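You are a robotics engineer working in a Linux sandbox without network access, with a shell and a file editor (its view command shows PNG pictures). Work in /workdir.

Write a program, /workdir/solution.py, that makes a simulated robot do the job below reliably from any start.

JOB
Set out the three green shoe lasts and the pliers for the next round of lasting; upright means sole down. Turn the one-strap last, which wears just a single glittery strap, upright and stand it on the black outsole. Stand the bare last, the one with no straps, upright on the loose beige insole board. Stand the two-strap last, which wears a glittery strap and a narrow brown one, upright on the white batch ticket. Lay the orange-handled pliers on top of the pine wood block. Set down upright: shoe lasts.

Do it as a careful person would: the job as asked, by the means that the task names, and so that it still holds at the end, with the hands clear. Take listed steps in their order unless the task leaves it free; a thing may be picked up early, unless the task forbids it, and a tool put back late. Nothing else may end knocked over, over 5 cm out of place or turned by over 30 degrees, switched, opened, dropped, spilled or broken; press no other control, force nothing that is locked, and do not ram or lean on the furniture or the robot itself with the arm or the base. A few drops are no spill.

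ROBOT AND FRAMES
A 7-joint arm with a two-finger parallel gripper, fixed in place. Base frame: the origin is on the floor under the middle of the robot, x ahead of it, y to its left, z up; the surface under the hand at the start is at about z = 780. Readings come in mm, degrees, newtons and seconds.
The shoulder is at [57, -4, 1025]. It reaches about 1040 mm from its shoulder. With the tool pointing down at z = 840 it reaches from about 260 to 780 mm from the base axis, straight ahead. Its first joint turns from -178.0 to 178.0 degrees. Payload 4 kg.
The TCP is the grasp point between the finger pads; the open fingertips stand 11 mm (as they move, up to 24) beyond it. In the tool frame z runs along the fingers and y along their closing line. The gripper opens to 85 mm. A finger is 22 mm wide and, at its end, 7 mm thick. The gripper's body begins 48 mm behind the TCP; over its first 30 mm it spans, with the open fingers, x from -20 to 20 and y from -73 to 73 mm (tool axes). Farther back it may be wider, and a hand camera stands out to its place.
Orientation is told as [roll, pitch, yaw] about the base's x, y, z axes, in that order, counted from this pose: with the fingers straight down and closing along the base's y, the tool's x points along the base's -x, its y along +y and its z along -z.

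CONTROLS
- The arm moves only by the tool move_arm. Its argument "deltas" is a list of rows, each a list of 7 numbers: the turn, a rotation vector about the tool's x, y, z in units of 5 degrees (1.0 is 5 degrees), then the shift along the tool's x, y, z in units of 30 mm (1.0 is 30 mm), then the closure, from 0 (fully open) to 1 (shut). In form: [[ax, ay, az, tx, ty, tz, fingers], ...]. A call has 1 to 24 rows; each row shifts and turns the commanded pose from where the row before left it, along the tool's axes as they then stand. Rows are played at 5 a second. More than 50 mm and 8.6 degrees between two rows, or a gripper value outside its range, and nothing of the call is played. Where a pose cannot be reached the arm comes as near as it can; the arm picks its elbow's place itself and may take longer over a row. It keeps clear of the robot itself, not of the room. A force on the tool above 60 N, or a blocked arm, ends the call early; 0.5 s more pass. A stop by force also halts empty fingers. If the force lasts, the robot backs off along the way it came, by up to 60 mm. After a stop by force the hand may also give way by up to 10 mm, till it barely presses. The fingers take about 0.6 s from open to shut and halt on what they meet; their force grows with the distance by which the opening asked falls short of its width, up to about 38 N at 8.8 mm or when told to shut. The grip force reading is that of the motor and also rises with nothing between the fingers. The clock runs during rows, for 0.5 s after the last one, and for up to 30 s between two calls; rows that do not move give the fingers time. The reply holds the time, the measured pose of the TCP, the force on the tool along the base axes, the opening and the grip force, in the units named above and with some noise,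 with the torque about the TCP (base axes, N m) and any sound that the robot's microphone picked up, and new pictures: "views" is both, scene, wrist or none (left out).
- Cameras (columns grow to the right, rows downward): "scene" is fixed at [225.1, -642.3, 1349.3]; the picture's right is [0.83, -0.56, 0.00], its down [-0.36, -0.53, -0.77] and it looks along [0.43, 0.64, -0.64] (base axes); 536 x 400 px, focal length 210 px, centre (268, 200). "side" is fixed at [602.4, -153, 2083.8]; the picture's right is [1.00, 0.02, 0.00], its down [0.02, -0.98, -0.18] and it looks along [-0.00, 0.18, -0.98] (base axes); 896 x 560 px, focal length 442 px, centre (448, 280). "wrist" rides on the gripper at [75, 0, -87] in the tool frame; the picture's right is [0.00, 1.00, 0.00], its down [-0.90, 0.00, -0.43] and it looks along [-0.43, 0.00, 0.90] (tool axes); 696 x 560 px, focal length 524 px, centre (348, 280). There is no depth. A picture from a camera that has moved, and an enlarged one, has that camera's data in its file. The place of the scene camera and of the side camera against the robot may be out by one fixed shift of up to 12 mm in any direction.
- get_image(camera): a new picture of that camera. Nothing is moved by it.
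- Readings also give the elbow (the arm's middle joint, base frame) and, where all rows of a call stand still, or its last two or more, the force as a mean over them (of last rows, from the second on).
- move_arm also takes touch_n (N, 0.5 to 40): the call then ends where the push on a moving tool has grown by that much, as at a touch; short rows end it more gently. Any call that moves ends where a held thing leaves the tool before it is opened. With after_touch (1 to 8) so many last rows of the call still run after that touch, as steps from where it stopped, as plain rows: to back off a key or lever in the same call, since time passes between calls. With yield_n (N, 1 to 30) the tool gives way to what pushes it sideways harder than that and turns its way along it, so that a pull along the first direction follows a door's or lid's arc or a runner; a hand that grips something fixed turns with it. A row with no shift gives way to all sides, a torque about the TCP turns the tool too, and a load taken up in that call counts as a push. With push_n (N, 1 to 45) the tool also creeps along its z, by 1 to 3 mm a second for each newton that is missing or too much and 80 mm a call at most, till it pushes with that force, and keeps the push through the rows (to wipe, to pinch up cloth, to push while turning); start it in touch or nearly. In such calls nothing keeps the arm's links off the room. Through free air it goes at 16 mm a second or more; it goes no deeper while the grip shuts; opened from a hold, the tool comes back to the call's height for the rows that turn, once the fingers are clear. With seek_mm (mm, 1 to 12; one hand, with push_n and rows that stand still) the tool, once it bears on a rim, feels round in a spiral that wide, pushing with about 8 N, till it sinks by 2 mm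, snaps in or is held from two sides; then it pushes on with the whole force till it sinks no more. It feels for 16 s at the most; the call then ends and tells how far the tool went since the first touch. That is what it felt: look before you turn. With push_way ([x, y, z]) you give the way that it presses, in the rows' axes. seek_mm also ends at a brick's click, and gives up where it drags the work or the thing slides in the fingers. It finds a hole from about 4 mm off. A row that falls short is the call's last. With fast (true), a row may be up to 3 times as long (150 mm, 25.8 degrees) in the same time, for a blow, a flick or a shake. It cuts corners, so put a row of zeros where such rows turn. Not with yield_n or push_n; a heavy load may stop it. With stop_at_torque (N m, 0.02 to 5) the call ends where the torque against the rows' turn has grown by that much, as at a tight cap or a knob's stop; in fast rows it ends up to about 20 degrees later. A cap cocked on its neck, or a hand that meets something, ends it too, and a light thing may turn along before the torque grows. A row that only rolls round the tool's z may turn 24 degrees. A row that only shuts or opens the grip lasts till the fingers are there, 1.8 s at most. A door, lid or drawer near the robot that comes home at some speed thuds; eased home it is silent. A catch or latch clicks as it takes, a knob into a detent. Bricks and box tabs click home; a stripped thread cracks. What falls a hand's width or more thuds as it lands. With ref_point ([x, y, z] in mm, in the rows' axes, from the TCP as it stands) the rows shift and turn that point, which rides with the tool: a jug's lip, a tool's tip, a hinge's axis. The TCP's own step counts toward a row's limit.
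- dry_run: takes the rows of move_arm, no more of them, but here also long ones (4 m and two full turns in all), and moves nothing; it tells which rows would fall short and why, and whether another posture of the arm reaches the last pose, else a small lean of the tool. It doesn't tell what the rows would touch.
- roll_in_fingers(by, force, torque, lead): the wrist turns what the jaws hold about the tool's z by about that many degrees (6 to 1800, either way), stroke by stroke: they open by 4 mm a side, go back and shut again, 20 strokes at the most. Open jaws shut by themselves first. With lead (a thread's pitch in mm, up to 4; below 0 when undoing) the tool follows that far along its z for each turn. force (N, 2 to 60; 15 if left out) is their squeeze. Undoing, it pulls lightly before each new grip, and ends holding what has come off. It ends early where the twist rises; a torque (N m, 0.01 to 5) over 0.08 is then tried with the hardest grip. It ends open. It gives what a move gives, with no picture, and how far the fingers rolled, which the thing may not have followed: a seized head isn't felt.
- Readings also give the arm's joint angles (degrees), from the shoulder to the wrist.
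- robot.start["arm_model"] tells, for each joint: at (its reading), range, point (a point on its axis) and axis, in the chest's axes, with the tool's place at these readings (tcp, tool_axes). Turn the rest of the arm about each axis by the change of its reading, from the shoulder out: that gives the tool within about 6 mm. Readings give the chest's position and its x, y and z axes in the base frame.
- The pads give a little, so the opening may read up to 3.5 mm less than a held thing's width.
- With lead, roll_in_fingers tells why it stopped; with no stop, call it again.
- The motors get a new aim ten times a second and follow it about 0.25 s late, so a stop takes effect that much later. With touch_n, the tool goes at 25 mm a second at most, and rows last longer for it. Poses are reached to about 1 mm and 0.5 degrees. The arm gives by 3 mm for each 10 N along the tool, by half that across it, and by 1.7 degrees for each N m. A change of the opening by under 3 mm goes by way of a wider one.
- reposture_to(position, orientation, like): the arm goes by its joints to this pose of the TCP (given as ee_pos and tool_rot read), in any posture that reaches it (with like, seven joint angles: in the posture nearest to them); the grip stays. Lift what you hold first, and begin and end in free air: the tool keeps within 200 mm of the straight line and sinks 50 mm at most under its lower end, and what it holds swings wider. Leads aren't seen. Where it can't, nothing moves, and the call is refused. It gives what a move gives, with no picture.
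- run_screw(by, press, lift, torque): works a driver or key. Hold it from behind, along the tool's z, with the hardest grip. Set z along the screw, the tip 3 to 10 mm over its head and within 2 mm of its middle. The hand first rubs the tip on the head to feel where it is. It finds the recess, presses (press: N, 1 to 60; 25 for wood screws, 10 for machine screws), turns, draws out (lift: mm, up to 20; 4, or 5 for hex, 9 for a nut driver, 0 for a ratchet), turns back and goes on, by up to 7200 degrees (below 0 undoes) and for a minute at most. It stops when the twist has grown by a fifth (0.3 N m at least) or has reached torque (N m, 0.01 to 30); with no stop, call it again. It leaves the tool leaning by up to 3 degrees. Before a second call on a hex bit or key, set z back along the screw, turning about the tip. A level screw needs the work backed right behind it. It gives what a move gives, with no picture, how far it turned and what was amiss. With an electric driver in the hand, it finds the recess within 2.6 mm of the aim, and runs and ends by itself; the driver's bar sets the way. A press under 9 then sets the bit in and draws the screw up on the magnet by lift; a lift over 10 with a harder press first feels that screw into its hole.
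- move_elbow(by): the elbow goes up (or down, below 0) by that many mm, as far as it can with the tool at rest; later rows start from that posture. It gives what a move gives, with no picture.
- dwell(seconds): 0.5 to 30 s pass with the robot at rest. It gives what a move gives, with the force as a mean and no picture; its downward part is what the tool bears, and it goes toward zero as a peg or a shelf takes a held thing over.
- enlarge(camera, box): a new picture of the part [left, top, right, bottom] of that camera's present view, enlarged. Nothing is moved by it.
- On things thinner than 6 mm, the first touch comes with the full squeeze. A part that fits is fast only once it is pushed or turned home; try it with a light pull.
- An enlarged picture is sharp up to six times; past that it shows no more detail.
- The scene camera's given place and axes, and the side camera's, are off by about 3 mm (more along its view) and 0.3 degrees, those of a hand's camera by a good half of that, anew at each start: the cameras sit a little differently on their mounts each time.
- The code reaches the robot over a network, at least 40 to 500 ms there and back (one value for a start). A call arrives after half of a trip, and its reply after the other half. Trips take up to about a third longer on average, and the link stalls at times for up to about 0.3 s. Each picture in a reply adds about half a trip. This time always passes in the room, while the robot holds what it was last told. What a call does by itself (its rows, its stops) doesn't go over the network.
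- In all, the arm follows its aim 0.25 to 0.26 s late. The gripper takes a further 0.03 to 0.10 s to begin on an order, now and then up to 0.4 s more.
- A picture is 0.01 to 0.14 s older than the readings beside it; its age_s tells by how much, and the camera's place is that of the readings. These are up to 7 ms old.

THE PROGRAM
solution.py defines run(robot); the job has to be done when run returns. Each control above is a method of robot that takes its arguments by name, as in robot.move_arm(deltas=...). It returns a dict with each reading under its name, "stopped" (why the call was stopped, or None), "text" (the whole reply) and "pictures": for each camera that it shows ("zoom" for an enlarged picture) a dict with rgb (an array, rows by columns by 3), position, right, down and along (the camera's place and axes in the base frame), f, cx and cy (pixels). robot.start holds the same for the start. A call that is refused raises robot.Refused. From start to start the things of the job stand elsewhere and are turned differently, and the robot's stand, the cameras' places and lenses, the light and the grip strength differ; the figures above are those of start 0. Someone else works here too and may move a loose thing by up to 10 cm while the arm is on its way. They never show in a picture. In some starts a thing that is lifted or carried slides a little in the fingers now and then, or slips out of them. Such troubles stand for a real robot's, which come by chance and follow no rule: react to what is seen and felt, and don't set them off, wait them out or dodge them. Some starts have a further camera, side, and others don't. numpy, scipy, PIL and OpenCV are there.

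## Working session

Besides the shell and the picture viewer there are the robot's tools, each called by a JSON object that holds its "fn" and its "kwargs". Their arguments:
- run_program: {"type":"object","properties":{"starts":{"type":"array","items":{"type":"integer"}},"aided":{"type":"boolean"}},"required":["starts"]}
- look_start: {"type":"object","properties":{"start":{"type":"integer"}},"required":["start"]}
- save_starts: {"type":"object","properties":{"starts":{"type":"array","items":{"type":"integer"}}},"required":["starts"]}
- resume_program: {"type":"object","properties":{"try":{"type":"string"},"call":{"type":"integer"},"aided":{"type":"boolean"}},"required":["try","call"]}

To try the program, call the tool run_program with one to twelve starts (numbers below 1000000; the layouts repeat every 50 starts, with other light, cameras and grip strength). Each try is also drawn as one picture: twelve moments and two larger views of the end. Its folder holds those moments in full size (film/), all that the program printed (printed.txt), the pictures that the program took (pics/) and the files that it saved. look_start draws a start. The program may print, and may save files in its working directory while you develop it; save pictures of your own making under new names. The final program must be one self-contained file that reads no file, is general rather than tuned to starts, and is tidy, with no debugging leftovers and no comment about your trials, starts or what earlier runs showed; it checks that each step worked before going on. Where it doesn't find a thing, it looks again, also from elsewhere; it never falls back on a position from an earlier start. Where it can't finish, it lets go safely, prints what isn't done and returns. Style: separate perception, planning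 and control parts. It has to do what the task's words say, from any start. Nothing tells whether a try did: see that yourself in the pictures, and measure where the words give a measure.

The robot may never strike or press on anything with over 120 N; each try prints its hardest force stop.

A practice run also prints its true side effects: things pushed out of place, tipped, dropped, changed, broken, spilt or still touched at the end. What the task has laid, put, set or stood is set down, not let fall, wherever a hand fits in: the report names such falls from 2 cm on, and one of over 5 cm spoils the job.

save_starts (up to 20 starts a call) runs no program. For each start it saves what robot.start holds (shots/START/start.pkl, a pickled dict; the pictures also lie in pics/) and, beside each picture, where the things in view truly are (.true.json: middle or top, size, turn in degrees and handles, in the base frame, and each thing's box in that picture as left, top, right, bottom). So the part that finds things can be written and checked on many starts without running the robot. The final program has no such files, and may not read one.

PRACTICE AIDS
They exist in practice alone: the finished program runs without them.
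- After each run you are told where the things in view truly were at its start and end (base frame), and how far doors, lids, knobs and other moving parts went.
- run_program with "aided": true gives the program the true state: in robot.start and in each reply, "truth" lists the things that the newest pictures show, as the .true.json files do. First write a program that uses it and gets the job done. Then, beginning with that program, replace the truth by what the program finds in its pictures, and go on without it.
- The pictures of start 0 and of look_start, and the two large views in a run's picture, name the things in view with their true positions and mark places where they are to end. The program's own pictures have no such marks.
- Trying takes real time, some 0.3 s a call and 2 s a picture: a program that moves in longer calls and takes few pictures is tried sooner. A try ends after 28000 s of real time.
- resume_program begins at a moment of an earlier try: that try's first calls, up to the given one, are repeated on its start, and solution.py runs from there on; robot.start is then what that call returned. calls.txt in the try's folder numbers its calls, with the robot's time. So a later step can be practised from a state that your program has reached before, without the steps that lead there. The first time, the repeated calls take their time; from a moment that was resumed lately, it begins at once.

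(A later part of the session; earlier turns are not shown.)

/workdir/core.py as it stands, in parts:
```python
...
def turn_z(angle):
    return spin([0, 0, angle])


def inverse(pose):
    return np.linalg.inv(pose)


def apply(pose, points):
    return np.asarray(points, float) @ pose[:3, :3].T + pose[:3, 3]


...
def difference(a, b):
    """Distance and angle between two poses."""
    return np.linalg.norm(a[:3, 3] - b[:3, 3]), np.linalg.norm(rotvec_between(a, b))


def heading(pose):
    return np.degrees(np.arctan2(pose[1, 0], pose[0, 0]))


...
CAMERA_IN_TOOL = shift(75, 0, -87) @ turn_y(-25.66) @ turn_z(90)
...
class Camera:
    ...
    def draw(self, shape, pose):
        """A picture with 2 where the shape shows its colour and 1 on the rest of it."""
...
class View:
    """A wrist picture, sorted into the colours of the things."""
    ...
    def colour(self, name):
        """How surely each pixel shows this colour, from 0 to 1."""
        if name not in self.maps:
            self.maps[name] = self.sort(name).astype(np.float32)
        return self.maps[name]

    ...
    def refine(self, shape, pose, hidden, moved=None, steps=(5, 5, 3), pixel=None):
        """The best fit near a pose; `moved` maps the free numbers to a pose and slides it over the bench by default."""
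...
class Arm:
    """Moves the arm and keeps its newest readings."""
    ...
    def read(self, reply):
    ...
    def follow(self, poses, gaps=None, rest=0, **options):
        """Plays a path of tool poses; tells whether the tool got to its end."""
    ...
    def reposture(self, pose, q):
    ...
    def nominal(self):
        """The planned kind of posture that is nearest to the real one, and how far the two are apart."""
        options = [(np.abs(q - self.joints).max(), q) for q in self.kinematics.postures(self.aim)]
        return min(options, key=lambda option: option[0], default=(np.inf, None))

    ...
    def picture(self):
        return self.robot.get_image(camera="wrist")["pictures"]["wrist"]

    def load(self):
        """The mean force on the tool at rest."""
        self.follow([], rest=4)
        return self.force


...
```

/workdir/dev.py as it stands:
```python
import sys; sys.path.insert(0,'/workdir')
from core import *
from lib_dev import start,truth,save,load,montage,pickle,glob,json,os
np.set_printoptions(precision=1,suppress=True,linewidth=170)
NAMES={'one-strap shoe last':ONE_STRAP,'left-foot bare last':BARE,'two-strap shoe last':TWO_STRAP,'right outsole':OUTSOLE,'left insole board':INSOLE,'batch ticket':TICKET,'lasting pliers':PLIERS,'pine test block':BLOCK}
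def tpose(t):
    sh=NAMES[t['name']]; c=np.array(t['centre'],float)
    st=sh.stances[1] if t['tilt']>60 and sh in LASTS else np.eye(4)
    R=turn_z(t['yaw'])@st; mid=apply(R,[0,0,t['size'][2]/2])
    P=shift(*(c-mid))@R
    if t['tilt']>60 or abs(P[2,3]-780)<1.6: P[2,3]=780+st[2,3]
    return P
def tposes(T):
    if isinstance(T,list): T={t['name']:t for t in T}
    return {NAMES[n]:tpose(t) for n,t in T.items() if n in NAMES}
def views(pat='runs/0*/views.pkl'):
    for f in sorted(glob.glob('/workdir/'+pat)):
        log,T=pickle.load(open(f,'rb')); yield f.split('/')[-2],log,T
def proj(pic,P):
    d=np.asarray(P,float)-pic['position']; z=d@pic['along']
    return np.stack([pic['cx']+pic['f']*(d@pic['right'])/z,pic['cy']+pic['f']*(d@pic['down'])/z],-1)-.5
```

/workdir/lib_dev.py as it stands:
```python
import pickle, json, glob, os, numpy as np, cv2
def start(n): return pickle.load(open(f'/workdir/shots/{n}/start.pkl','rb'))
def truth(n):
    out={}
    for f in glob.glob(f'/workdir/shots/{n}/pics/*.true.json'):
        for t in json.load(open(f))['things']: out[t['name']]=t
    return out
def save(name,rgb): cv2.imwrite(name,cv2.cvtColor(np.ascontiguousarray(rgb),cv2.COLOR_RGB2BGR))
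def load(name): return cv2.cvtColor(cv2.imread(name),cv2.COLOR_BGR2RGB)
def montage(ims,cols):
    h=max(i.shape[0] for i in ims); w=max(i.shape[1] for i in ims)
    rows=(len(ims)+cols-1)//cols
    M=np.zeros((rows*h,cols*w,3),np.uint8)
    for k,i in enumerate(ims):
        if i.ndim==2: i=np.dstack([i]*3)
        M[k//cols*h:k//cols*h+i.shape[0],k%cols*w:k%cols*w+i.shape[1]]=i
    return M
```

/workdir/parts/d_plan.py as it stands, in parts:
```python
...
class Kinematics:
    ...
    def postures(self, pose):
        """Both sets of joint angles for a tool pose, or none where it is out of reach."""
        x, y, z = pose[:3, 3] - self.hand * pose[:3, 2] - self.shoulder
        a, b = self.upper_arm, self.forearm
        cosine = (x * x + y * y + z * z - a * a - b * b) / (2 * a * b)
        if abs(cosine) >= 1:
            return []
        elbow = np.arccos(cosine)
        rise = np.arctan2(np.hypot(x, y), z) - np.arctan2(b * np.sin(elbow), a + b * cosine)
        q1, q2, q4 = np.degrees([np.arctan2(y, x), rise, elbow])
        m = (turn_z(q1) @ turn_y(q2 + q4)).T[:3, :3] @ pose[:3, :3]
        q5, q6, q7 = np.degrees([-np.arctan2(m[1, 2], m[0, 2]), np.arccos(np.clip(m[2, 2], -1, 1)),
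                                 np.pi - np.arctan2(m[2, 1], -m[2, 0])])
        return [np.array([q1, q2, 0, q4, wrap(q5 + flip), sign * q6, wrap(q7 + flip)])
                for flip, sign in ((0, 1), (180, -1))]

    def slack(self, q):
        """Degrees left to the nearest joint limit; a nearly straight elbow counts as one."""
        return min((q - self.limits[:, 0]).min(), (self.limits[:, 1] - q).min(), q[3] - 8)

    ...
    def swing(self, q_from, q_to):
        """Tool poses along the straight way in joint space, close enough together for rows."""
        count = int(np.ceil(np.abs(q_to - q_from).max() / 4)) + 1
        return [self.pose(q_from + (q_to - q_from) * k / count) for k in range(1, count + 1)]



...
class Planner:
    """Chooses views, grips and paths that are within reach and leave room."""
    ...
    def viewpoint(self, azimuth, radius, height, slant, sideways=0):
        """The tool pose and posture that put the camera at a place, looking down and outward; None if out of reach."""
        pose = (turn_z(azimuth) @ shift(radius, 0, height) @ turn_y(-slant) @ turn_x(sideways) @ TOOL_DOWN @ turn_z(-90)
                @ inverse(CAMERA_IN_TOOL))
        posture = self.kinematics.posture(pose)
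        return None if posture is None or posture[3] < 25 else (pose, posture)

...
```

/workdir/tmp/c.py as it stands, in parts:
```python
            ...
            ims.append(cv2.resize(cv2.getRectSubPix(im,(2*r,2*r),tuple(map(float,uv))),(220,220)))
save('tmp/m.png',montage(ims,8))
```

```bash
cd /workdir; cut -c1-200 runs/014_start14/log.txt
```

```text
  2   6   reposture
  5  18   reposture
 13  31   reposture
 15  37   reposture
 19  42   reposture
 21  47   reposture
 25  55   REFUSED reposture_to it found no way there; nothing moved
 26  57   REFUSED reposture_to it found no way there; nothing moved
 29  83   REFUSED reposture_to it found no way there; nothing moved
 31  91   reposture
 37 105 survey bar err [-2.   2.1  0. ] 1; two err [-0.7 -3.   0. ] 2; one err [ 3.6  0.8 -1.4] 0; sta ; pin err [0.  3.1 0. ] 0; ins err [ 2.1 -1.   0. ] 1; pli err [-2.4 -3.4  0. ] 0; out err [-0.5 
 39 109   reposture
 42 114 best_fit batch ticket 0.27 seen 0.99 [547 206 780] y-44 t0 d0 
 42 114 locate one-strap last [648 444 822] y-115 t103 err [ 2.4  0.6 -1.1] 1 
 42 114 approach.. one-strap last l38 s-70 H
 45 122   reposture
 48 124 approach True err [4.1 0.2 1.6] 2 
 51 132 set_gap 34 F38 
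 52 137   TRUE one-strap shoe last [693.0, 424.0, 812.0] -117.0 -> [643.0, 452.0, 844.0] -115.0 20
 53 141   TRUE one-strap shoe last [643.0, 452.0, 844.0] -115.0 -> [625.0, 454.0, 832.0] -115.0 0
 55 145 stand_up  
 57 150   reposture
 59 159   reposture
 61 160 locate one-strap last [623 451 780] y-115 t0 err [ 3.4 -0.5  0. ] 0 
 63 164 locate outsole [380 193 780] y118 t0 err [-0.4  2.2  0. ] 0 
 63 164 approach.. one-strap last l20 s0 H
 65 170 approach True err [3.8 0.9 0. ] 0 
 68 177 set_gap 67 F38 
 69 179   TRUE one-strap shoe last [625.0, 455.0, 832.0] -115.0 -> [626.0, 455.0, 845.0] -115.0 0
 70 184   TRUE one-strap shoe last [626.0, 455.0, 845.0] -115.0 -> [382.0, 188.0, 854.0] 119.0 0
 71 184 PRINT inhand 0.75155085 0.65022045 [ 0.  11.6  0. ] [ 16.7   0.  -24.5]
 72 188   TRUE one-strap shoe last [383.0, 188.0, 854.0] 119.0 -> [383.0, 189.0, 836.0] 119.0 0
 72 188   stop: stopped in row 10: the force on the tool changed by as much as was ask [391.0, 173.8, 837.9] [0.1, 0.1, -6.8] 66.9
 77 198   reposture
 80 203 locate one-strap last [379 188 784] y118 t0 err [ 2.   2.1 -0.5] 0 
 80 203 best_fit outsole 0.68 seen 0.96 [190 113 780] y-12 t0 d206 
 83 212   reposture
 86 215 best_fit outsole 0.74 seen 0.88 [136 -15 780] y-115 t0 d139 
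 86 215 locate outsole [136 -15 780] y-115 t0 err [-70.7 315.3   0. ] 127 
 86 215 approach.. one-strap last l-45 s7 H
 89 229   reposture
 92 232 best_fit one-strap last 0.88 seen 0.82 [371 208 780] y119 t0 d21 
 92 232 approach False err [23.5  0.5 -4.5] 1 
 94 240 best_fit one-strap last 0.88 seen 1.00 [380 188 780] y119 t0 d21 
 94 240 locate one-strap last [380 188 780] y119 t0 err [ 1.8  2.  -4.5] 1 
 95 240 best_fit outsole 0.65 seen 0.95 [184 120 780] y-11 t0 d144 
 95 240 locate outsole [184 120 780] y-11 t0 err [ 27.3 209.7   0. ] 129 
 95 240 approach.. one-strap last l30 s7 T
 98 254   reposture
101 257 best_fit one-strap last 0.76 seen 1.00 [459 65 780] y-58 t0 d146 
101 257 approach False err [-144.   -10.4   -4.5] 176 
103 262 best_fit one-strap last 0.86 seen 0.89 [378 192 780] y119 t0 d150 
103 262 best_fit outsole 0.79 seen 0.87 [249 30 780] y-5 t0 d111 
103 262 locate one-strap last [378 192 780] y119 t0 err [ 5.9  2.2 -4.5] 1 
106 273   reposture
109 276 best_fit outsole 0.85 seen 0.84 [113 -84 780] y74 t0 d217 
109 276 locate outsole [113 -84 780] y74 t0 err [-121.   368.4    0. ] 44 
109 276 approach.. one-strap last l-45 s0 H
112 289   reposture
115 292 best_fit one-strap last 0.87 seen 0.82 [370 209 780] y119 t0 d18 
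115 292 approach False err [24.5  1.  -4.5] 1 
117 299 best_fit one-strap last 0.88 seen 1.00 [380 187 780] y119 t0 d23 
117 299 locate one-strap last [380 187 780] y119 t0 err [ 1.1  2.5 -4.5] 1 
118 306   OUT OF REACH [50.7, 183.4, 1070.6] [55.2, -20.7, -20.5, 116.3, -9.3, 82.1, 79.8]
119 307   REFUSED reposture_to it found no way there; nothing moved
120 309   OUT OF REACH [50.9, 183.6, 1070.6] [55.2, -20.6, -20.5, 116.2, -9.4, 82.2, 79.7]
120 309   REFUSED reposture_to it found no way there; nothing moved
120 309 travel FAILED [62 -46 1059] y-37 t154 [ 55.2 -20.6 -20.5 116.2  -9.4  82.2  79.7] 
121 309 best_fit outsole 0.62 seen 0.30 [159 -96 780] y136 t0 d47 
123 313   reposture
126 330   reposture
128 332 best_fit outsole 0.78 seen 0.56 [8 -65 780] y-72 t0 d106 
129 337   OUT OF REACH [141.3, -35.5, 1041.5] [-83.4, -28.3, 3.9, 130.3, -14.7, 91.2, 27.1]
131 339   OUT OF REACH [141.3, -35.7, 1041.5] [-83.4, -28.3, 3.9, 130.3, -14.7, 91.2, 27.1]
131 339   REFUSED reposture_to it found no way there; nothing moved
131 339 travel FAILED [161 -17 1056] y16 t152 [-83.4 -28.3   3.9 130.3 -14.7  91.2  27.1] 
132 339 best_fit outsole 0.00 seen 0.00 [186 -285 780] y132 t0 d213 
133 339 best_fit outsole 0.00 seen 0.00 [186 -285 780] y132 t0 d213 
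138 353   reposture
144 363   reposture
146 366   reposture
150 372   reposture
152 378   reposture
157 387   reposture
162 395   REFUSED reposture_to it found no way there; nothing moved
163 397   REFUSED reposture_to it found no way there; nothing moved
166 406   REFUSED reposture_to it found no way there; nothing moved
168 414   reposture
170 416 survey bar err [-2.   2.1  0. ] 1; two err [-0.7 -3.   0. ] 2; one err [ 1.1  2.5 -4.5] 1; sta ; pin err [0.  3.1 0. ] 0; ins err [ 2.1 -1.   0. ] 1; pli err [-1.4 -2.8  0. ] 1; bat err [-0.7 
172 418 best_fit outsole 0.63 seen 0.95 [646 306 780] y-49 t0 d74 
172 418 best_fit batch ticket 0.48 seen 1.00 [546 207 780] y-45 t0 d0 
172 418 locate outsole [646 306 780] y-49 t0 err [ -25.6 -285.9    0. ] 167 (10s)
172 418 approach.. one-strap last l20 s0 T
174 425 best_fit one-strap last 0.92 seen 0.37 [384 185 780] y119 t0 d4 
174 425 approach True err [-2.5  0.1 -4.5] 1 
177 433 set_gap 68 F38 
178 435   TRUE one-strap shoe last [383.0, 189.0, 836.0] 119.0 -> [382.0, 188.0, 850.0] 118.0 0
179 440   TRUE one-strap shoe last [382.0, 188.0, 850.0] 118.0 -> [634.0, 294.0, 883.0] -35.0 0
180 442   TRUE one-strap shoe last [634.0, 294.0, 883.0] -35.0 -> [649.0, 304.0, 858.0] -49.0 0
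181 442 PRINT inhand 0.74589044 0.12849987 [-0. -1. -0.] [6.5 0.  6.5]
182 446   TRUE one-strap shoe last [649.0, 304.0, 859.0] -49.0 -> [649.0, 305.0, 832.0] -49.0 1
182 446   stop: stopped in row 13: the force on the tool changed by as much as was ask [631.8, 323.5, 829.3] [1.1, 0.1, -4.3] 67.6
187 457 locate one-strap last [648 302 784] y-49 t0 err [ 1.2 -1.7  4. ] 0 
187 457 best_fit outsole 0.80 seen 0.33 [738 255 780] y141 t0 d105 
187 457 set_out one-strap last moves 6 ====== (44s)
189 464 locate bare last [-8 701 780] y142 t0 err [-0.4  1.5  0. ] 0 
191 467 locate insole board [185 420 780] y-90 t0 err [ 2.5 -1.1  0. ] 1 
191 467 approach.. bare last l12 s7 H
193 473 approach True err [ 2.3 -0.5  0. ] 1 
196 480   TRUE left-foot bare last [-8.0, 703.0, 830.0] 142.0 -> [-7.0, 706.0, 830.0] 142.0 0
196 480 set_gap 64 F37 
197 482   TRUE left-foot bare last [-7.0, 706.0, 830.0] 142.0 -> [-6.0, 705.0, 839.0] 142.0 4
198 488   TRUE left-foot bare last [-6.0, 705.0, 839.0] 142.0 -> [186.0, 424.0, 848.0] -91.0 4
199 488 PRINT inhand 0.7273095 0.60798407 [ 0.  -8.4  1. ] [ -7.   -2.7 -22.2]
200 490   TRUE left-foot bare last [186.0, 424.0, 848.0] -91.0 -> [186.0, 423.0, 837.0] -91.0 4
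200 490   stop: stopped in row 6: the force on the tool changed by as much as was aske [188.4, 443.1, 846.6] [0.6, -0.4, -6.0] 62.0
201 492   TRUE left-foot bare last [186.0, 423.0, 837.0] -91.0 -> [184.0, 424.0, 834.0] -90.0 0
205 500   reposture
208 504 locate bare last [184 422 783] y-89 t0 err [ 1.9 -0.  -1. ] 1 
208 504 best_fit insole board 0.00 seen 0.00 [185 420 780] y-90 t0 d0 
208 504 set_out bare last moves 1 ====== 
210 507 locate two-strap last [423 541 780] y-17 t0 err [ 0.6 -2.6  0. ] 0 
212 511 locate batch ticket [546 207 780] y-45 t0 err [-1.1 -2.1  0. ] 0 
212 511 approach.. two-strap last l20 s0 T
214 518 best_fit two-strap last 0.46 seen 0.91 [438 465 822] y-110 t103 d88 
214 518 approach False err [ 0.6 -2.6  0. ] 0 
216 524 locate two-strap last [423 541 780] y-17 t0 err [ 0.6 -2.5  0. ] 0 
218 528 locate batch ticket [547 207 780] y-45 t0 err [-0.9 -2.   0. ] 0 
218 528 approach.. two-strap last l20 s0 T
220 535 best_fit two-strap last 0.47 seen 0.91 [439 465 822] y-110 t103 d88 
220 535 approach False err [ 0.6 -2.5  0. ] 0 
222 541 locate two-strap last [423 541 780] y-17 t0 err [ 0.4 -2.5  0. ] 0 
224 545 locate batch ticket [546 207 780] y-45 t0 err [-1.1 -2.   0. ] 0 
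224 545 approach.. two-strap last l20 s0 T
226 553   reposture
229 557 best_fit two-strap last 0.48 seen 0.94 [423 459 822] y-117 t103 d92 
229 557 approach False err [ 0.4 -2.5  0. ] 0 
231 564 locate two-strap last [423 541 780] y-17 t0 err [ 0.6 -2.1  0. ] 0 
233 568 locate batch ticket [547 206 780] y-45 t0 err [ 0.  -1.6  0. ] 0 
233 568 approach.. two-strap last l20 s0 T
235 576 best_fit two-strap last 0.48 seen 0.92 [438 465 822] y-111 t103 d88 
235 576 approach False err [ 0.6 -2.1  0. ] 0 
237 582 locate two-strap last [423 541 780] y-17 t0 err [ 0.6 -2.2  0. ] 0 
239 586 locate batch ticket [546 207 780] y-45 t0 err [-1.  -1.9  0. ] 0 
239 586 approach.. two-strap last l20 s0 T
241 594 best_fit two-strap last 0.48 seen 0.92 [439 466 822] y-111 t103 d87 
241 594 approach False err [ 0.6 -2.2  0. ] 0 
243 600 locate two-strap last [423 541 780] y-17 t0 err [ 0.6 -2.2  0. ] 0 
245 604 locate batch ticket [546 207 780] y-45 t0 err [-1.1 -1.9  0. ] 0 
245 604 approach.. two-strap last l20 s0 T
247 612 best_fit two-strap last 0.48 seen 0.91 [437 465 822] y-111 t103 d88 
247 612 approach False err [ 0.6 -2.2  0. ] 0 
249 618 locate two-strap last [423 541 780] y-17 t0 err [ 0.4 -2.   0. ] 0 
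251 622 locate batch ticket [546 207 780] y-45 t0 err [-1.  -1.9  0. ] 0 
251 622 approach.. two-strap last l20 s0 T
253 630 best_fit two-strap last 0.48 seen 0.94 [424 459 822] y-116 t103 d92 
253 630 approach False err [ 0.4 -2.   0. ] 0 
255 636 locate two-strap last [424 541 780] y-17 t0 err [ 0.9 -2.4  0. ] 0 
257 640 locate batch ticket [547 207 780] y-45 t0 err [-0.8 -1.8  0. ] 0 
257 640 approach.. two-strap last l20 s0 T
259 649 best_fit two-strap last 0.47 seen 0.95 [415 458 822] y-121 t103 d93 
259 649 approach False err [ 0.9 -2.4  0. ] 0 
261 655 locate two-strap last [423 541 780] y-17 t0 err [ 0.6 -2.5  0. ] 0 
263 659 locate batch ticket [546 207 780] y-45 t0 err [-1.  -1.8  0. ] 0 
263 659 approach.. two-strap last l20 s0 T
265 668   reposture
268 672 best_fit two-strap last 0.47 seen 0.92 [438 465 822] y-111 t103 d88 
268 672 approach False err [ 0.6 -2.5  0. ] 0 
270 678 locate two-strap last [424 541 780] y-17 t0 err [ 0.9 -2.1  0. ] 0 
272 683 locate batch ticket [546 207 780] y-45 t0 err [-0.8 -2.   0. ] 0 
272 683 approach.. two-strap last l20 s0 T
274 691 best_fit two-strap last 0.47 seen 0.92 [438 466 822] y-111 t103 d87 
274 691 approach False err [ 0.9 -2.1  0. ] 0 
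276 697 locate pliers [552 -61 780] y-59 t0 err [-1.5 -3.1  0. ] 1 
278 700 best_fit batch ticket 0.45 seen 1.00 [546 207 780] y-45 t0 d0 
278 700 locate pine block [756 162 780] y100 t0 err [-0.6  2.7  0. ] 0 
278 700 approach.. pliers l30 s0 T
280 711 approach True err [-4.8 -0.2  0. ] 1 
283 719   TRUE lasting pliers [556.0, -61.0, 787.0] -60.0 -> [559.0, -64.0, 787.0] -59.0 0
283 719 set_gap 38 F37 
284 721   TRUE lasting pliers [559.0, -64.0, 787.0] -59.0 -> [559.0, -64.0, 798.0] -59.0 0
285 725   TRUE lasting pliers [559.0, -64.0, 798.0] -59.0 -> [751.0, 153.0, 838.0] -108.0 0
286 725 PRINT inhand 0.042094696 0.99248123 [  0.  150.6  -0. ] [-169.9    0.   -79.5]
287 729   TRUE lasting pliers [751.0, 152.0, 838.0] -108.0 -> [751.0, 153.0, 822.0] -108.0 0
287 729   stop: stopped in row 11: the force on the tool changed by as much as was ask [758.2, 164.8, 842.1] [0.0, 0.6, -2.0] 38.5
293 742 best_fit pliers 0.80 seen 1.00 [748 153 815] y-110 t0 d9 
293 742 locate pliers [748 153 815] y-110 t0 err [ 0.6 -2.  -0. ] 2 
293 742 best_fit pine block 0.97 seen 0.50 [756 163 780] y100 t0 d0 
293 742 set_out pliers moves 1 ====== (8s)
295 745 locate one-strap last [648 302 784] y-49 t0 err [ 1.2 -1.7  4. ] 0 
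295 745 best_fit outsole 0.47 seen 0.67 [572 385 780] y99 t0 d108 
295 745 set_out one-strap last moves 0 ====== 
297 752 locate bare last [184 422 783] y-90 t0 err [ 2.1  0.  -1. ] 1 
297 752 best_fit insole board 0.00 seen 0.00 [185 420 780] y-90 t0 d0 
297 752 set_out bare last moves 0 ====== 
299 756 locate two-strap last [423 541 780] y-17 t0 err [ 0.4 -2.2  0. ] 0 
301 760 locate batch ticket [546 207 780] y-45 t0 err [-1.2 -1.9  0. ] 0 
301 760 approach.. two-strap last l20 s0 T
303 767 best_fit two-strap last 0.48 seen 0.96 [416 459 822] y-120 t103 d92 
303 767 approach False err [ 0.4 -2.2  0. ] 0 
305 773 locate two-strap last [423 541 780] y-17 t0 err [ 0.6 -2.4  0. ] 0 
307 778 locate batch ticket [547 207 780] y-45 t0 err [-0.7 -1.9  0. ] 0 
307 778 approach.. two-strap last l20 s0 T
309 786 best_fit two-strap last 0.47 seen 0.92 [438 465 822] y-111 t103 d88 
309 786 approach False err [ 0.6 -2.4  0. ] 0 
311 793 locate two-strap last [424 541 780] y-17 t0 err [ 0.8 -2.5  0. ] 0 
313 797 locate batch ticket [547 207 780] y-45 t0 err [-0.7 -2.   0. ] 0 
313 797 approach.. two-strap last l20 s0 T
315 806 best_fit two-strap last 0.49 seen 0.94 [423 460 822] y-117 t103 d91 
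315 806 approach False err [ 0.8 -2.5  0. ] 0 
317 813 locate two-strap last [424 541 780] y-17 t0 err [ 0.8 -2.5  0. ] 0 
319 818 locate batch ticket [546 207 780] y-45 t0 err [-0.9 -2.1  0. ] 0 
319 818 approach.. two-strap last l20 s0 T
321 826 best_fit two-strap last 0.50 seen 0.92 [435 463 822] y-112 t103 d89 
321 826 approach False err [ 0.8 -2.5  0. ] 0 
323 833 locate two-strap last [423 541 780] y-17 t0 err [ 0.7 -2.5  0. ] 0 
325 837 locate batch ticket [546 207 780] y-45 t0 err [-1.  -1.9  0. ] 0 
325 837 approach.. two-strap last l20 s0 T
327 846   reposture
330 851 best_fit two-strap last 0.47 seen 0.92 [438 466 822] y-111 t103 d87 
330 851 approach False err [ 0.7 -2.5  0. ] 0 
332 857 locate two-strap last [424 541 780] y-17 t0 err [ 0.8 -2.3  0. ] 0 
334 861 locate batch ticket [546 207 780] y-45 t0 err [-1.1 -1.8  0. ] 0 
334 861 approach.. two-strap last l20 s0 T
336 869 best_fit two-strap last 0.47 seen 0.92 [438 466 822] y-111 t103 d87 
336 869 approach False err [ 0.8 -2.3  0. ] 0 
338 875 locate two-strap last [424 541 780] y-17 t0 err [ 0.8 -2.3  0. ] 0 
340 880 locate batch ticket [547 206 780] y-45 t0 err [-0.3 -1.9  0. ] 0 
340 880 approach.. two-strap last l20 s0 T
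342 888 best_fit two-strap last 0.47 seen 0.92 [438 465 822] y-111 t103 d87 
342 888 approach False err [ 0.8 -2.3  0. ] 0 
344 894 locate two-strap last [424 541 780] y-17 t0 err [ 0.8 -2.3  0. ] 0 
346 899 locate batch ticket [547 207 780] y-45 t0 err [-0.4 -1.8  0. ] 0 
346 899 approach.. two-strap last l20 s0 T
348 907 best_fit two-strap last 0.48 seen 0.91 [439 466 822] y-111 t103 d87 
348 907 approach False err [ 0.8 -2.3  0. ] 0 
350 913 locate two-strap last [423 541 780] y-17 t0 err [ 0.7 -2.7  0. ] 0 
352 918 locate batch ticket [547 207 780] y-45 t0 err [-0.4 -1.6  0. ] 0 
352 918 approach.. two-strap last l20 s0 T
354 927 best_fit two-strap last 0.48 seen 0.92 [437 466 822] y-112 t103 d87 
354 927 approach False err [ 0.7 -2.7  0. ] 0 
356 933 locate two-strap last [423 541 780] y-17 t0 err [ 0.6 -2.1  0. ] 0 
358 938 locate batch ticket [546 207 780] y-45 t0 err [-1.3 -1.9  0. ] 0 
358 938 approach.. two-strap last l20 s0 T
360 947 best_fit two-strap last 0.46 seen 0.91 [440 465 822] y-110 t103 d89 
360 947 approach False err [ 0.6 -2.1  0. ] 0 
362 953 locate pliers [748 153 815] y-109 t0 err [ 0.5 -2.3 -0. ] 1 
362 953 best_fit pine block 0.97 seen 0.49 [756 163 780] y100 t0 d0 
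362 953 set_out pliers moves 0 ====== 
363 956 PRINT Not done: the two-strap last on the batch ticket, as it would not stay there.
```

```bash
cd /workdir && cat > tmp/w.py <<'E'
# usage: run-prefix colour n n n ... : picture + colour map with the true outlines
from dev import *
d=glob.glob('runs/'+sys.argv[1])[0]; V=pickle.load(open(d+'/pictures.pkl','rb')); ims=[]
g=View(V[0][1]['wrist'],85).gains
for a in sys.argv[2:]:
    n,col=(a.split(':')+[None])[:2]; n,pics,T,gap=min(V,key=lambda v:abs(v[0]-int(n))); v=View(pics['wrist'],gap,g)
    im=np.uint8(np.clip(255*(v.rgb/255)**.8,0,255)); cv2.putText(im,str(n),(5,30),0,1,(255,255,0),2); ims.append(im)
    if col: ims.append(np.uint8(255*v.colour(col)*v.clear+60*~v.clear))
save('tmp/m.png',montage([cv2.resize(i,(300,241),interpolation=cv2.INTER_AREA) for i in ims],min(6,len(ims))))
E
./py tmp/w.py 014_start14 80:black 86:black 172:black 214:olive 92:olive 280:orange 71 199 286 293:orange
```

```text
(no output)
```

View /workdir/tmp/m.png

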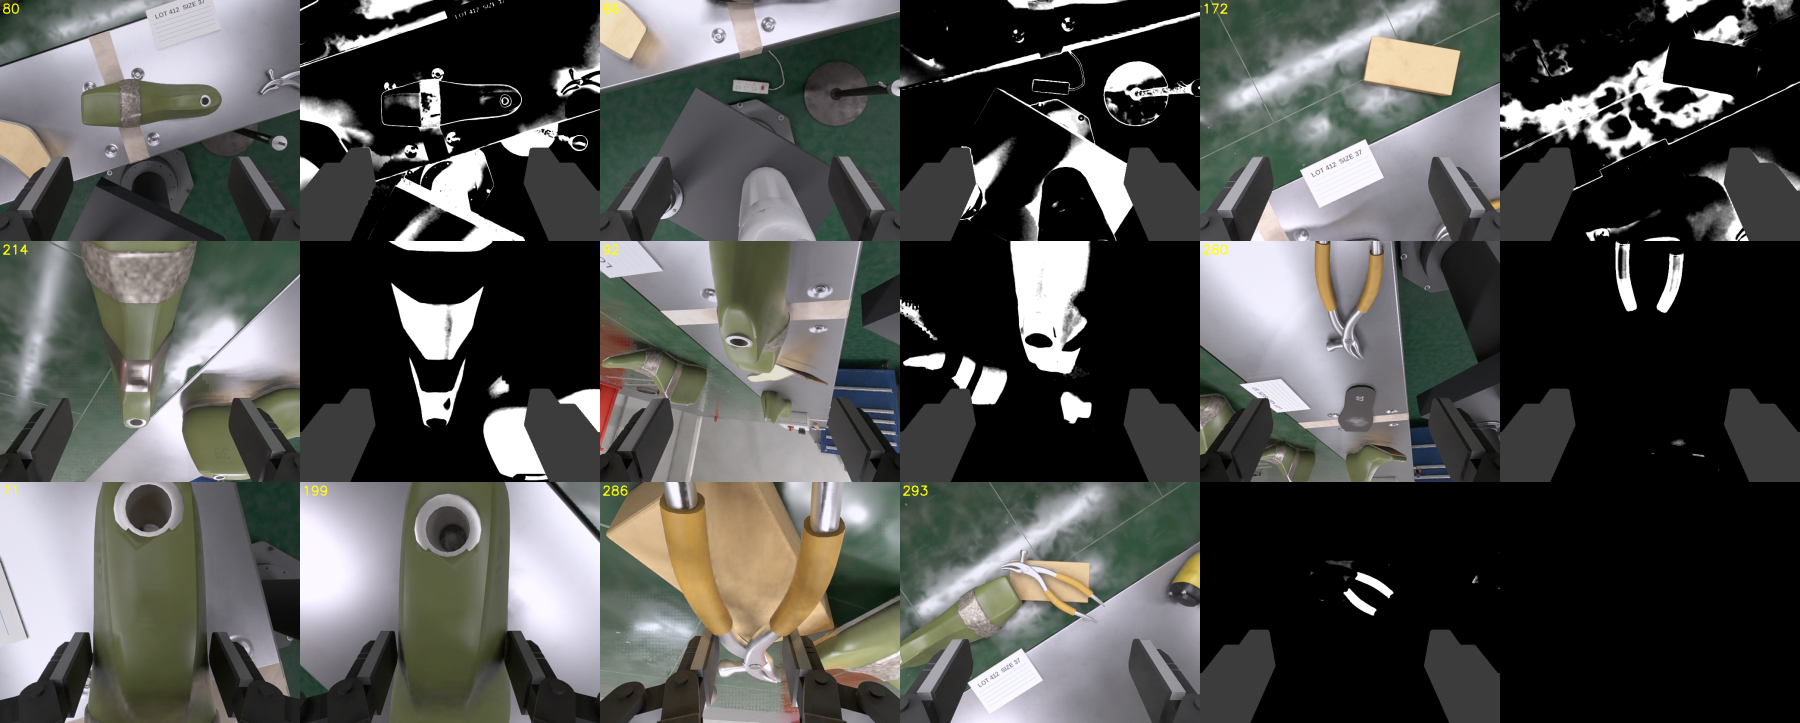

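```bash
cd /workdir && cat > tmp/o.py <<'E'
# usage: run n:thing ... overlay of the model at its true pose
from dev import *
ims=[]; d=None
for a in sys.argv[1:]:
    if 'start' in a: V=pickle.load(open(glob.glob('runs/'+a)[0]+'/pictures.pkl','rb')); g=View(V[0][1]['wrist'],85).gains; continue
    n,k=a.split(':'); n,pics,T,gap=min(V,key=lambda v:abs(v[0]-int(n))); v=View(pics['wrist'],gap,g)
    sh=[s for s in NAMES.values() if s.name.startswith(k)][0]; P=tposes(T)[sh]
    im=np.uint8(np.clip(255*(v.rgb/255)**.7,0,255)); m=v.camera.draw(sh,P)
    cv2.drawContours(im,cv2.findContours(np.uint8(m==2),cv2.RETR_LIST,1)[0],-1,(255,0,255),1); ims.append(im)
    f=v.refine(sh,P,{}); print(n,k,'%.2f %.2f'%(f.agreement,f.seen),apply(inverse(P)@f.pose,sh.middle)-sh.middle,'%.1f'%heading(inverse(P)@f.pose))
save('tmp/m.png',montage([cv2.resize(i,(450,362),interpolation=cv2.INTER_AREA) for i in ims],min(4,len(ims))))
E
./py tmp/o.py 014_start14 214:two 210:two 92:one 174:one 48:one 65:one 193:bar 280:two;  grep -n "start24" /dev/null; grep -E "approach |stop|REF|FAIL|OUT|set_out|set_gap" runs/014_start24/log.txt | cut -c1-110 | head -30
```

```text
214 two 0.81 0.30 [ 0.3 -1.2  0. ] 0.5
210 two 0.86 1.00 [ 0.7 -2.8  0. ] 0.2
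92 one 0.87 0.79 [16.2  0.5  0. ] 0.2
174 one 0.90 0.36 [-0.4  0.3  0. ] 0.2
48 one 0.93 0.89 [4.  0.3 0.9] -0.4
65 one 0.93 0.91 [3.7 0.7 0. ] 0.4
193 bar 0.91 0.93 [ 2.1 -0.7  0. ] 0.7
280 two 0.83 0.87 [-22.7  33.6   0. ] 2.7
  2   9   REFUSED reposture_to it found no way there; nothing moved
  3  10   REFUSED reposture_to it found no way there; nothing moved
  6  13   REFUSED reposture_to it found no way there; nothing moved
 42 114 approach True err [2.5 0.  1.2] 1 
 45 121 set_gap 35 F26 
 59 156 approach False err [-121.2   -1.4    0. ] 179 
 66 182 approach False err [2.4 1.  0. ] 0 
 73 201 approach False err [-117.6    0.     0. ] 178 
 80 227 approach False err [3.2 0.8 0. ] 0 
 90 251 approach False err [2.6 1.  0. ] 0 
 97 270 approach False err [2.7 0.6 0. ] 0 
104 289 approach False err [2.5 0.6 0. ] 0 
111 308 approach False err [2.3 0.7 0. ] 0 
121 332 approach False err [2.7 0.9 0. ] 0 
126 347   REFUSED reposture_to it found no way there; nothing moved
127 349   REFUSED reposture_to it found no way there; nothing moved
130 353   REFUSED reposture_to it found no way there; nothing moved
134 362 approach True err [ 0.1 -0.1  0. ] 0 
137 369 set_gap 66 F26 
141 379   stop: stopped in row 10: the force on the tool changed by as much as was ask [83.2, 572.9, 838.3] [-
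145 387   REFUSED reposture_to it found no way there; nothing moved
146 392   REFUSED reposture_to it found no way there; nothing moved
148 394 set_out bare last moves 1 ====== 
149 396   REFUSED reposture_to it found no way there; nothing moved
151 401   stop: the arm was blocked (arm near the robot's body); the commanded pose is [308.1, 267.2, 1100.2] 
160 424 approach True err [ 1.2 -0.8  0. ] 0 
163 433 set_gap 66 F26 
167 442   stop: stopped in row 9: the force on the tool changed by as much as was aske [545.0, 136.4, 839.4] [
172 450 set_out two-strap last moves 1 ====== (10s)
182 471 approach True err [-2.  -0.2  0. ] 1 
```

View /workdir/tmp/m.png

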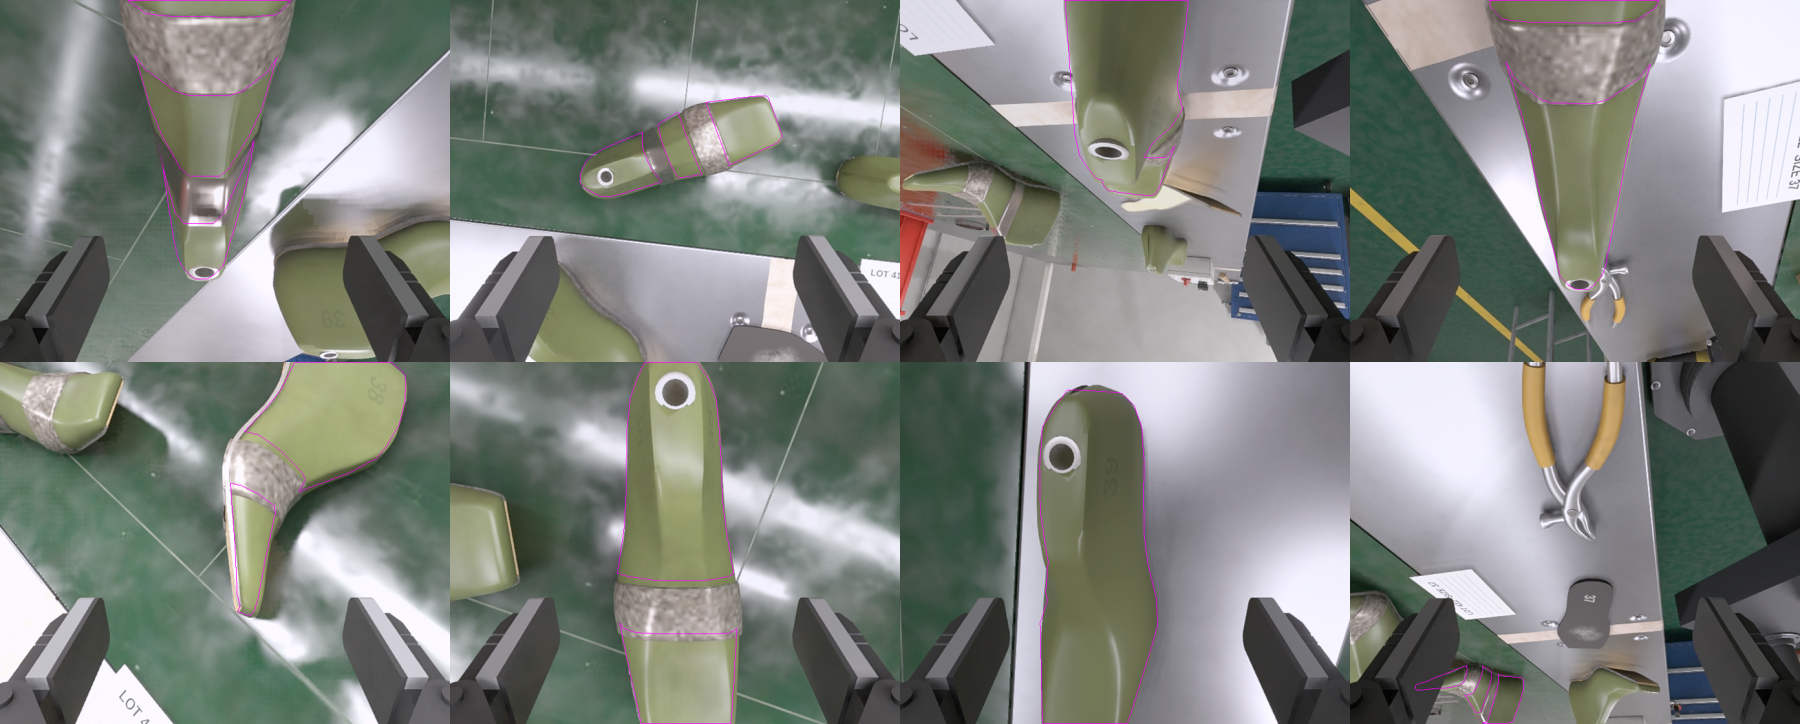

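```bash
cd /workdir && cat > tmp/c.py <<'E'
from dev import *
ims=[]
for n in (24,14,0,5):
    s=start(n); print(n,s['joint angles'],s['pictures']['scene']['position'])
    for cam in ('scene','side')[:2 if n in(24,14) else 0]:
        p=s['pictures'][cam]; c=proj(p,[0,60,1300]); r=int(420*p['f']/np.linalg.norm(np.array([0,60,1300])-p['position']))
        im=cv2.resize(cv2.getRectSubPix(np.uint8(255*(p['rgb']/255)**.7),(2*r,2*r),tuple(map(float,c))),(440,440),interpolation=cv2.INTER_CUBIC)
        for z in range(1000,1601,100):
            u=(proj(p,[-30,160,z])-c+r-.5)*220/r; cv2.circle(im,tuple(map(int,u)),2,(255,0,0),-1)
        ims.append(im)
save('tmp/m.png',montage(ims,4))
E
./py tmp/c.py
```

```text
24 [59.4, 18.2, -3.0, 80.7, 1.0, 81.1, 117.6] [ 396.9  643.6 1507.9]
14 [-57.7, 23.3, -98.8, 89.1, 23.0, 94.3, 140.0] [ 396.7  644.6 1507.3]
0 [-34.4, 33.2, -74.5, 82.1, 31.9, 88.2, 141.7] [ 225.1 -642.3 1349.3]
5 [-8.0, 17.6, -42.7, 86.3, 12.0, 80.7, 144.7] [ 404.4 -496.  1347.1]
```

View /workdir/tmp/m.png

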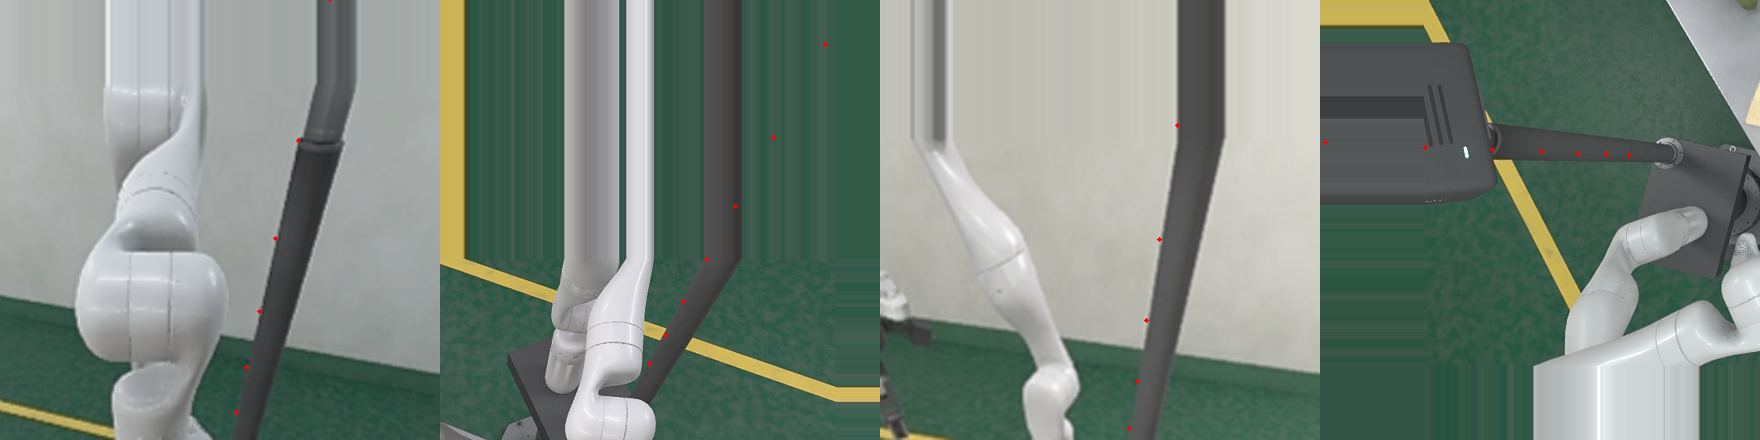

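```bash
cd /workdir && cat > solution.py <<'E'
import sys; sys.path.insert(0,'/workdir')
from dev import *
def run(robot):
    A=Arm(robot); K=A.kinematics; PL=Planner(K); pics=[]
    def st(tag): print(tag,'t%.0f'%A.reply['time_s'],A.joints.round(),np.round(A.reply['elbow']),(A.reply['stopped'] or '')[:40], 'oor' if 'out of reach' in A.reply['text'] else '')
    st('start'); A.read(robot.move_elbow(by=300)); st('elbow'); print(A.reply['text'][:200]); print(difference(A.pose,A.aim))
    for az in (-65,-1,31,63,80,31):
        P,q=PL.viewpoint(az,560,1380,13); d,now=A.nominal()
        A.follow(K.swing(now,q)[1::2]+[P],rest=1); st('az%d'%az); A.read(robot.move_elbow(by=300)); st('   e')
    for c in ([450,-100,1400],[350,450,1400]):
        c=np.array(c,float); al=np.array([-40,160,1450])-c; al/=np.linalg.norm(al); best=None
        for roll in range(0,360,30):
            r=np.cross(al,[0,0,1]); r/=np.linalg.norm(r); C=np.eye(4); C[:3]=np.c_[r,np.cross(al,r),al,c]; P=C@turn_z(roll)@inverse(CAMERA_IN_TOOL)
            for q in K.postures(P):
                if best is None or K.slack(q)>best[0]: best=K.slack(q),P,q
        print(best[0],A.reposture(*best[1:])); pics.append(A.picture())
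    pickle.dump(pics,open('mast.pkl','wb'))
E
```

```text
(no output)
```

{"fn": "run_program", "kwargs": {"starts": [14]}}

```text
start 14: the program ran to its end; ended at 37 s after 18 calls; force stops 0; side effects: none; picture: runs/015_start14/film.png
truly, at the start (base frame, mm): one-strap shoe last middle [696.0, 424.0, 812.0], turned -116.0 degrees; right outsole middle [382.0, 195.0, 782.0], turned 118.0 degrees; left-foot bare last middle [-8.0, 703.0, 830.0], turned 142.0 degrees; left insole board middle [187.0, 423.0, 804.0], turned -89.0 degrees; two-strap shoe last middle [424.0, 544.0, 832.0], turned -17.0 degrees; batch ticket middle [549.0, 208.0, 781.0], turned -45.0 degrees; lasting pliers middle [556.0, -61.0, 787.0], turned -60.0 degrees; pine test block middle [759.0, 164.0, 797.0], turned 100.0 degrees; pliers handle middle [566.0, -51.0, 786.0], turned to 1.5 degrees (shut 0.0, open 32.0)
truly, at the end (base frame, mm): one-strap shoe last middle [696.0, 424.0, 812.0], turned -116.0 degrees; right outsole middle [382.0, 195.0, 782.0], turned 118.0 degrees; left-foot bare last middle [-8.0, 703.0, 830.0], turned 142.0 degrees; left insole board middle [187.0, 423.0, 804.0], turned -89.0 degrees; two-strap shoe last middle [424.0, 544.0, 832.0], turned -17.0 degrees; batch ticket middle [549.0, 208.0, 781.0], turned -45.0 degrees; lasting pliers middle [556.0, -61.0, 787.0], turned -60.0 degrees; pine test block middle [759.0, 164.0, 797.0], turned 100.0 degrees
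truly, parts that move: pliers handle turns from 0 (shut) to 32 (open) degrees: 1.5 at the start, 1.5 to 1.5 on the way, 1.5 at the end
start t0 [-58.  23. -99.  89.  23.  94. 140.] [ 135. -141. 1414.]  
elbow t2 [-60.  10. -83.  89.  10.  90. 157.] [  85.  -62. 1441.]  oor
time_s: 1.6
ee_pos: [370.9, 63.8, 1130.7]
tool_rot: [0.0, 0.0, 0.0]
ft_force: [-0.8, 0.0, 0.5]
wrist_torque: [-0.02, 0.01, -0.02]
finger_gap: 85.0
finger_force: 0.2
joint angles: [-60.4, 10.0, -83.2, 
(np.float64(0.0999999999999659), np.float64(0.0))
az-65 t12 [-94.   6. -23.  73.  -3.  63.   8.] [  50.  -39. 1446.]  
   e t13 [-94.   6. -23.  73.  -3.  63.   8.] [  50.  -37. 1445.]  oor
az-1 t18 [-48.   1. -47.  78.   0.  63.   0.] [  52.   -6. 1446.]  
   e t19 [-48.   1. -47.  78.   0.  63.   0.] [  52.   -6. 1446.]  oor
az31 t22 [-20.   4. -62.  77.  10.  63. -10.] [  81.  -16. 1447.]  
   e t23 [-20.   4. -62.  77.  10.  63. -10.] [  80.  -16. 1445.]  oor
az63 t26 [ 18.  13. -71.  72.  28.  68. -24.] [ 148.   19. 1434.]  
   e t28 [ 26.   9. -56.  72.  20.  65. -19.] [ 121.   20. 1442.]  oor
az80 t30 [ 45.  13. -60.  70.  26.  67. -23.] [ 132.   61. 1438.]  
   e t31 [ 45.  13. -60.  70.  26.  67. -23.] [ 132.   57. 1435.]  oor
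az31 t35 [ -2.   2. -40.  77.   6.  63.  -7.] [  74.   -8. 1445.]  
   e t36 [ -2.   2. -40.  77.   6.  63.  -7.] [  74.   -8. 1445.]  oor
-39.61852037611689 False
-25.747712699087685 False
```

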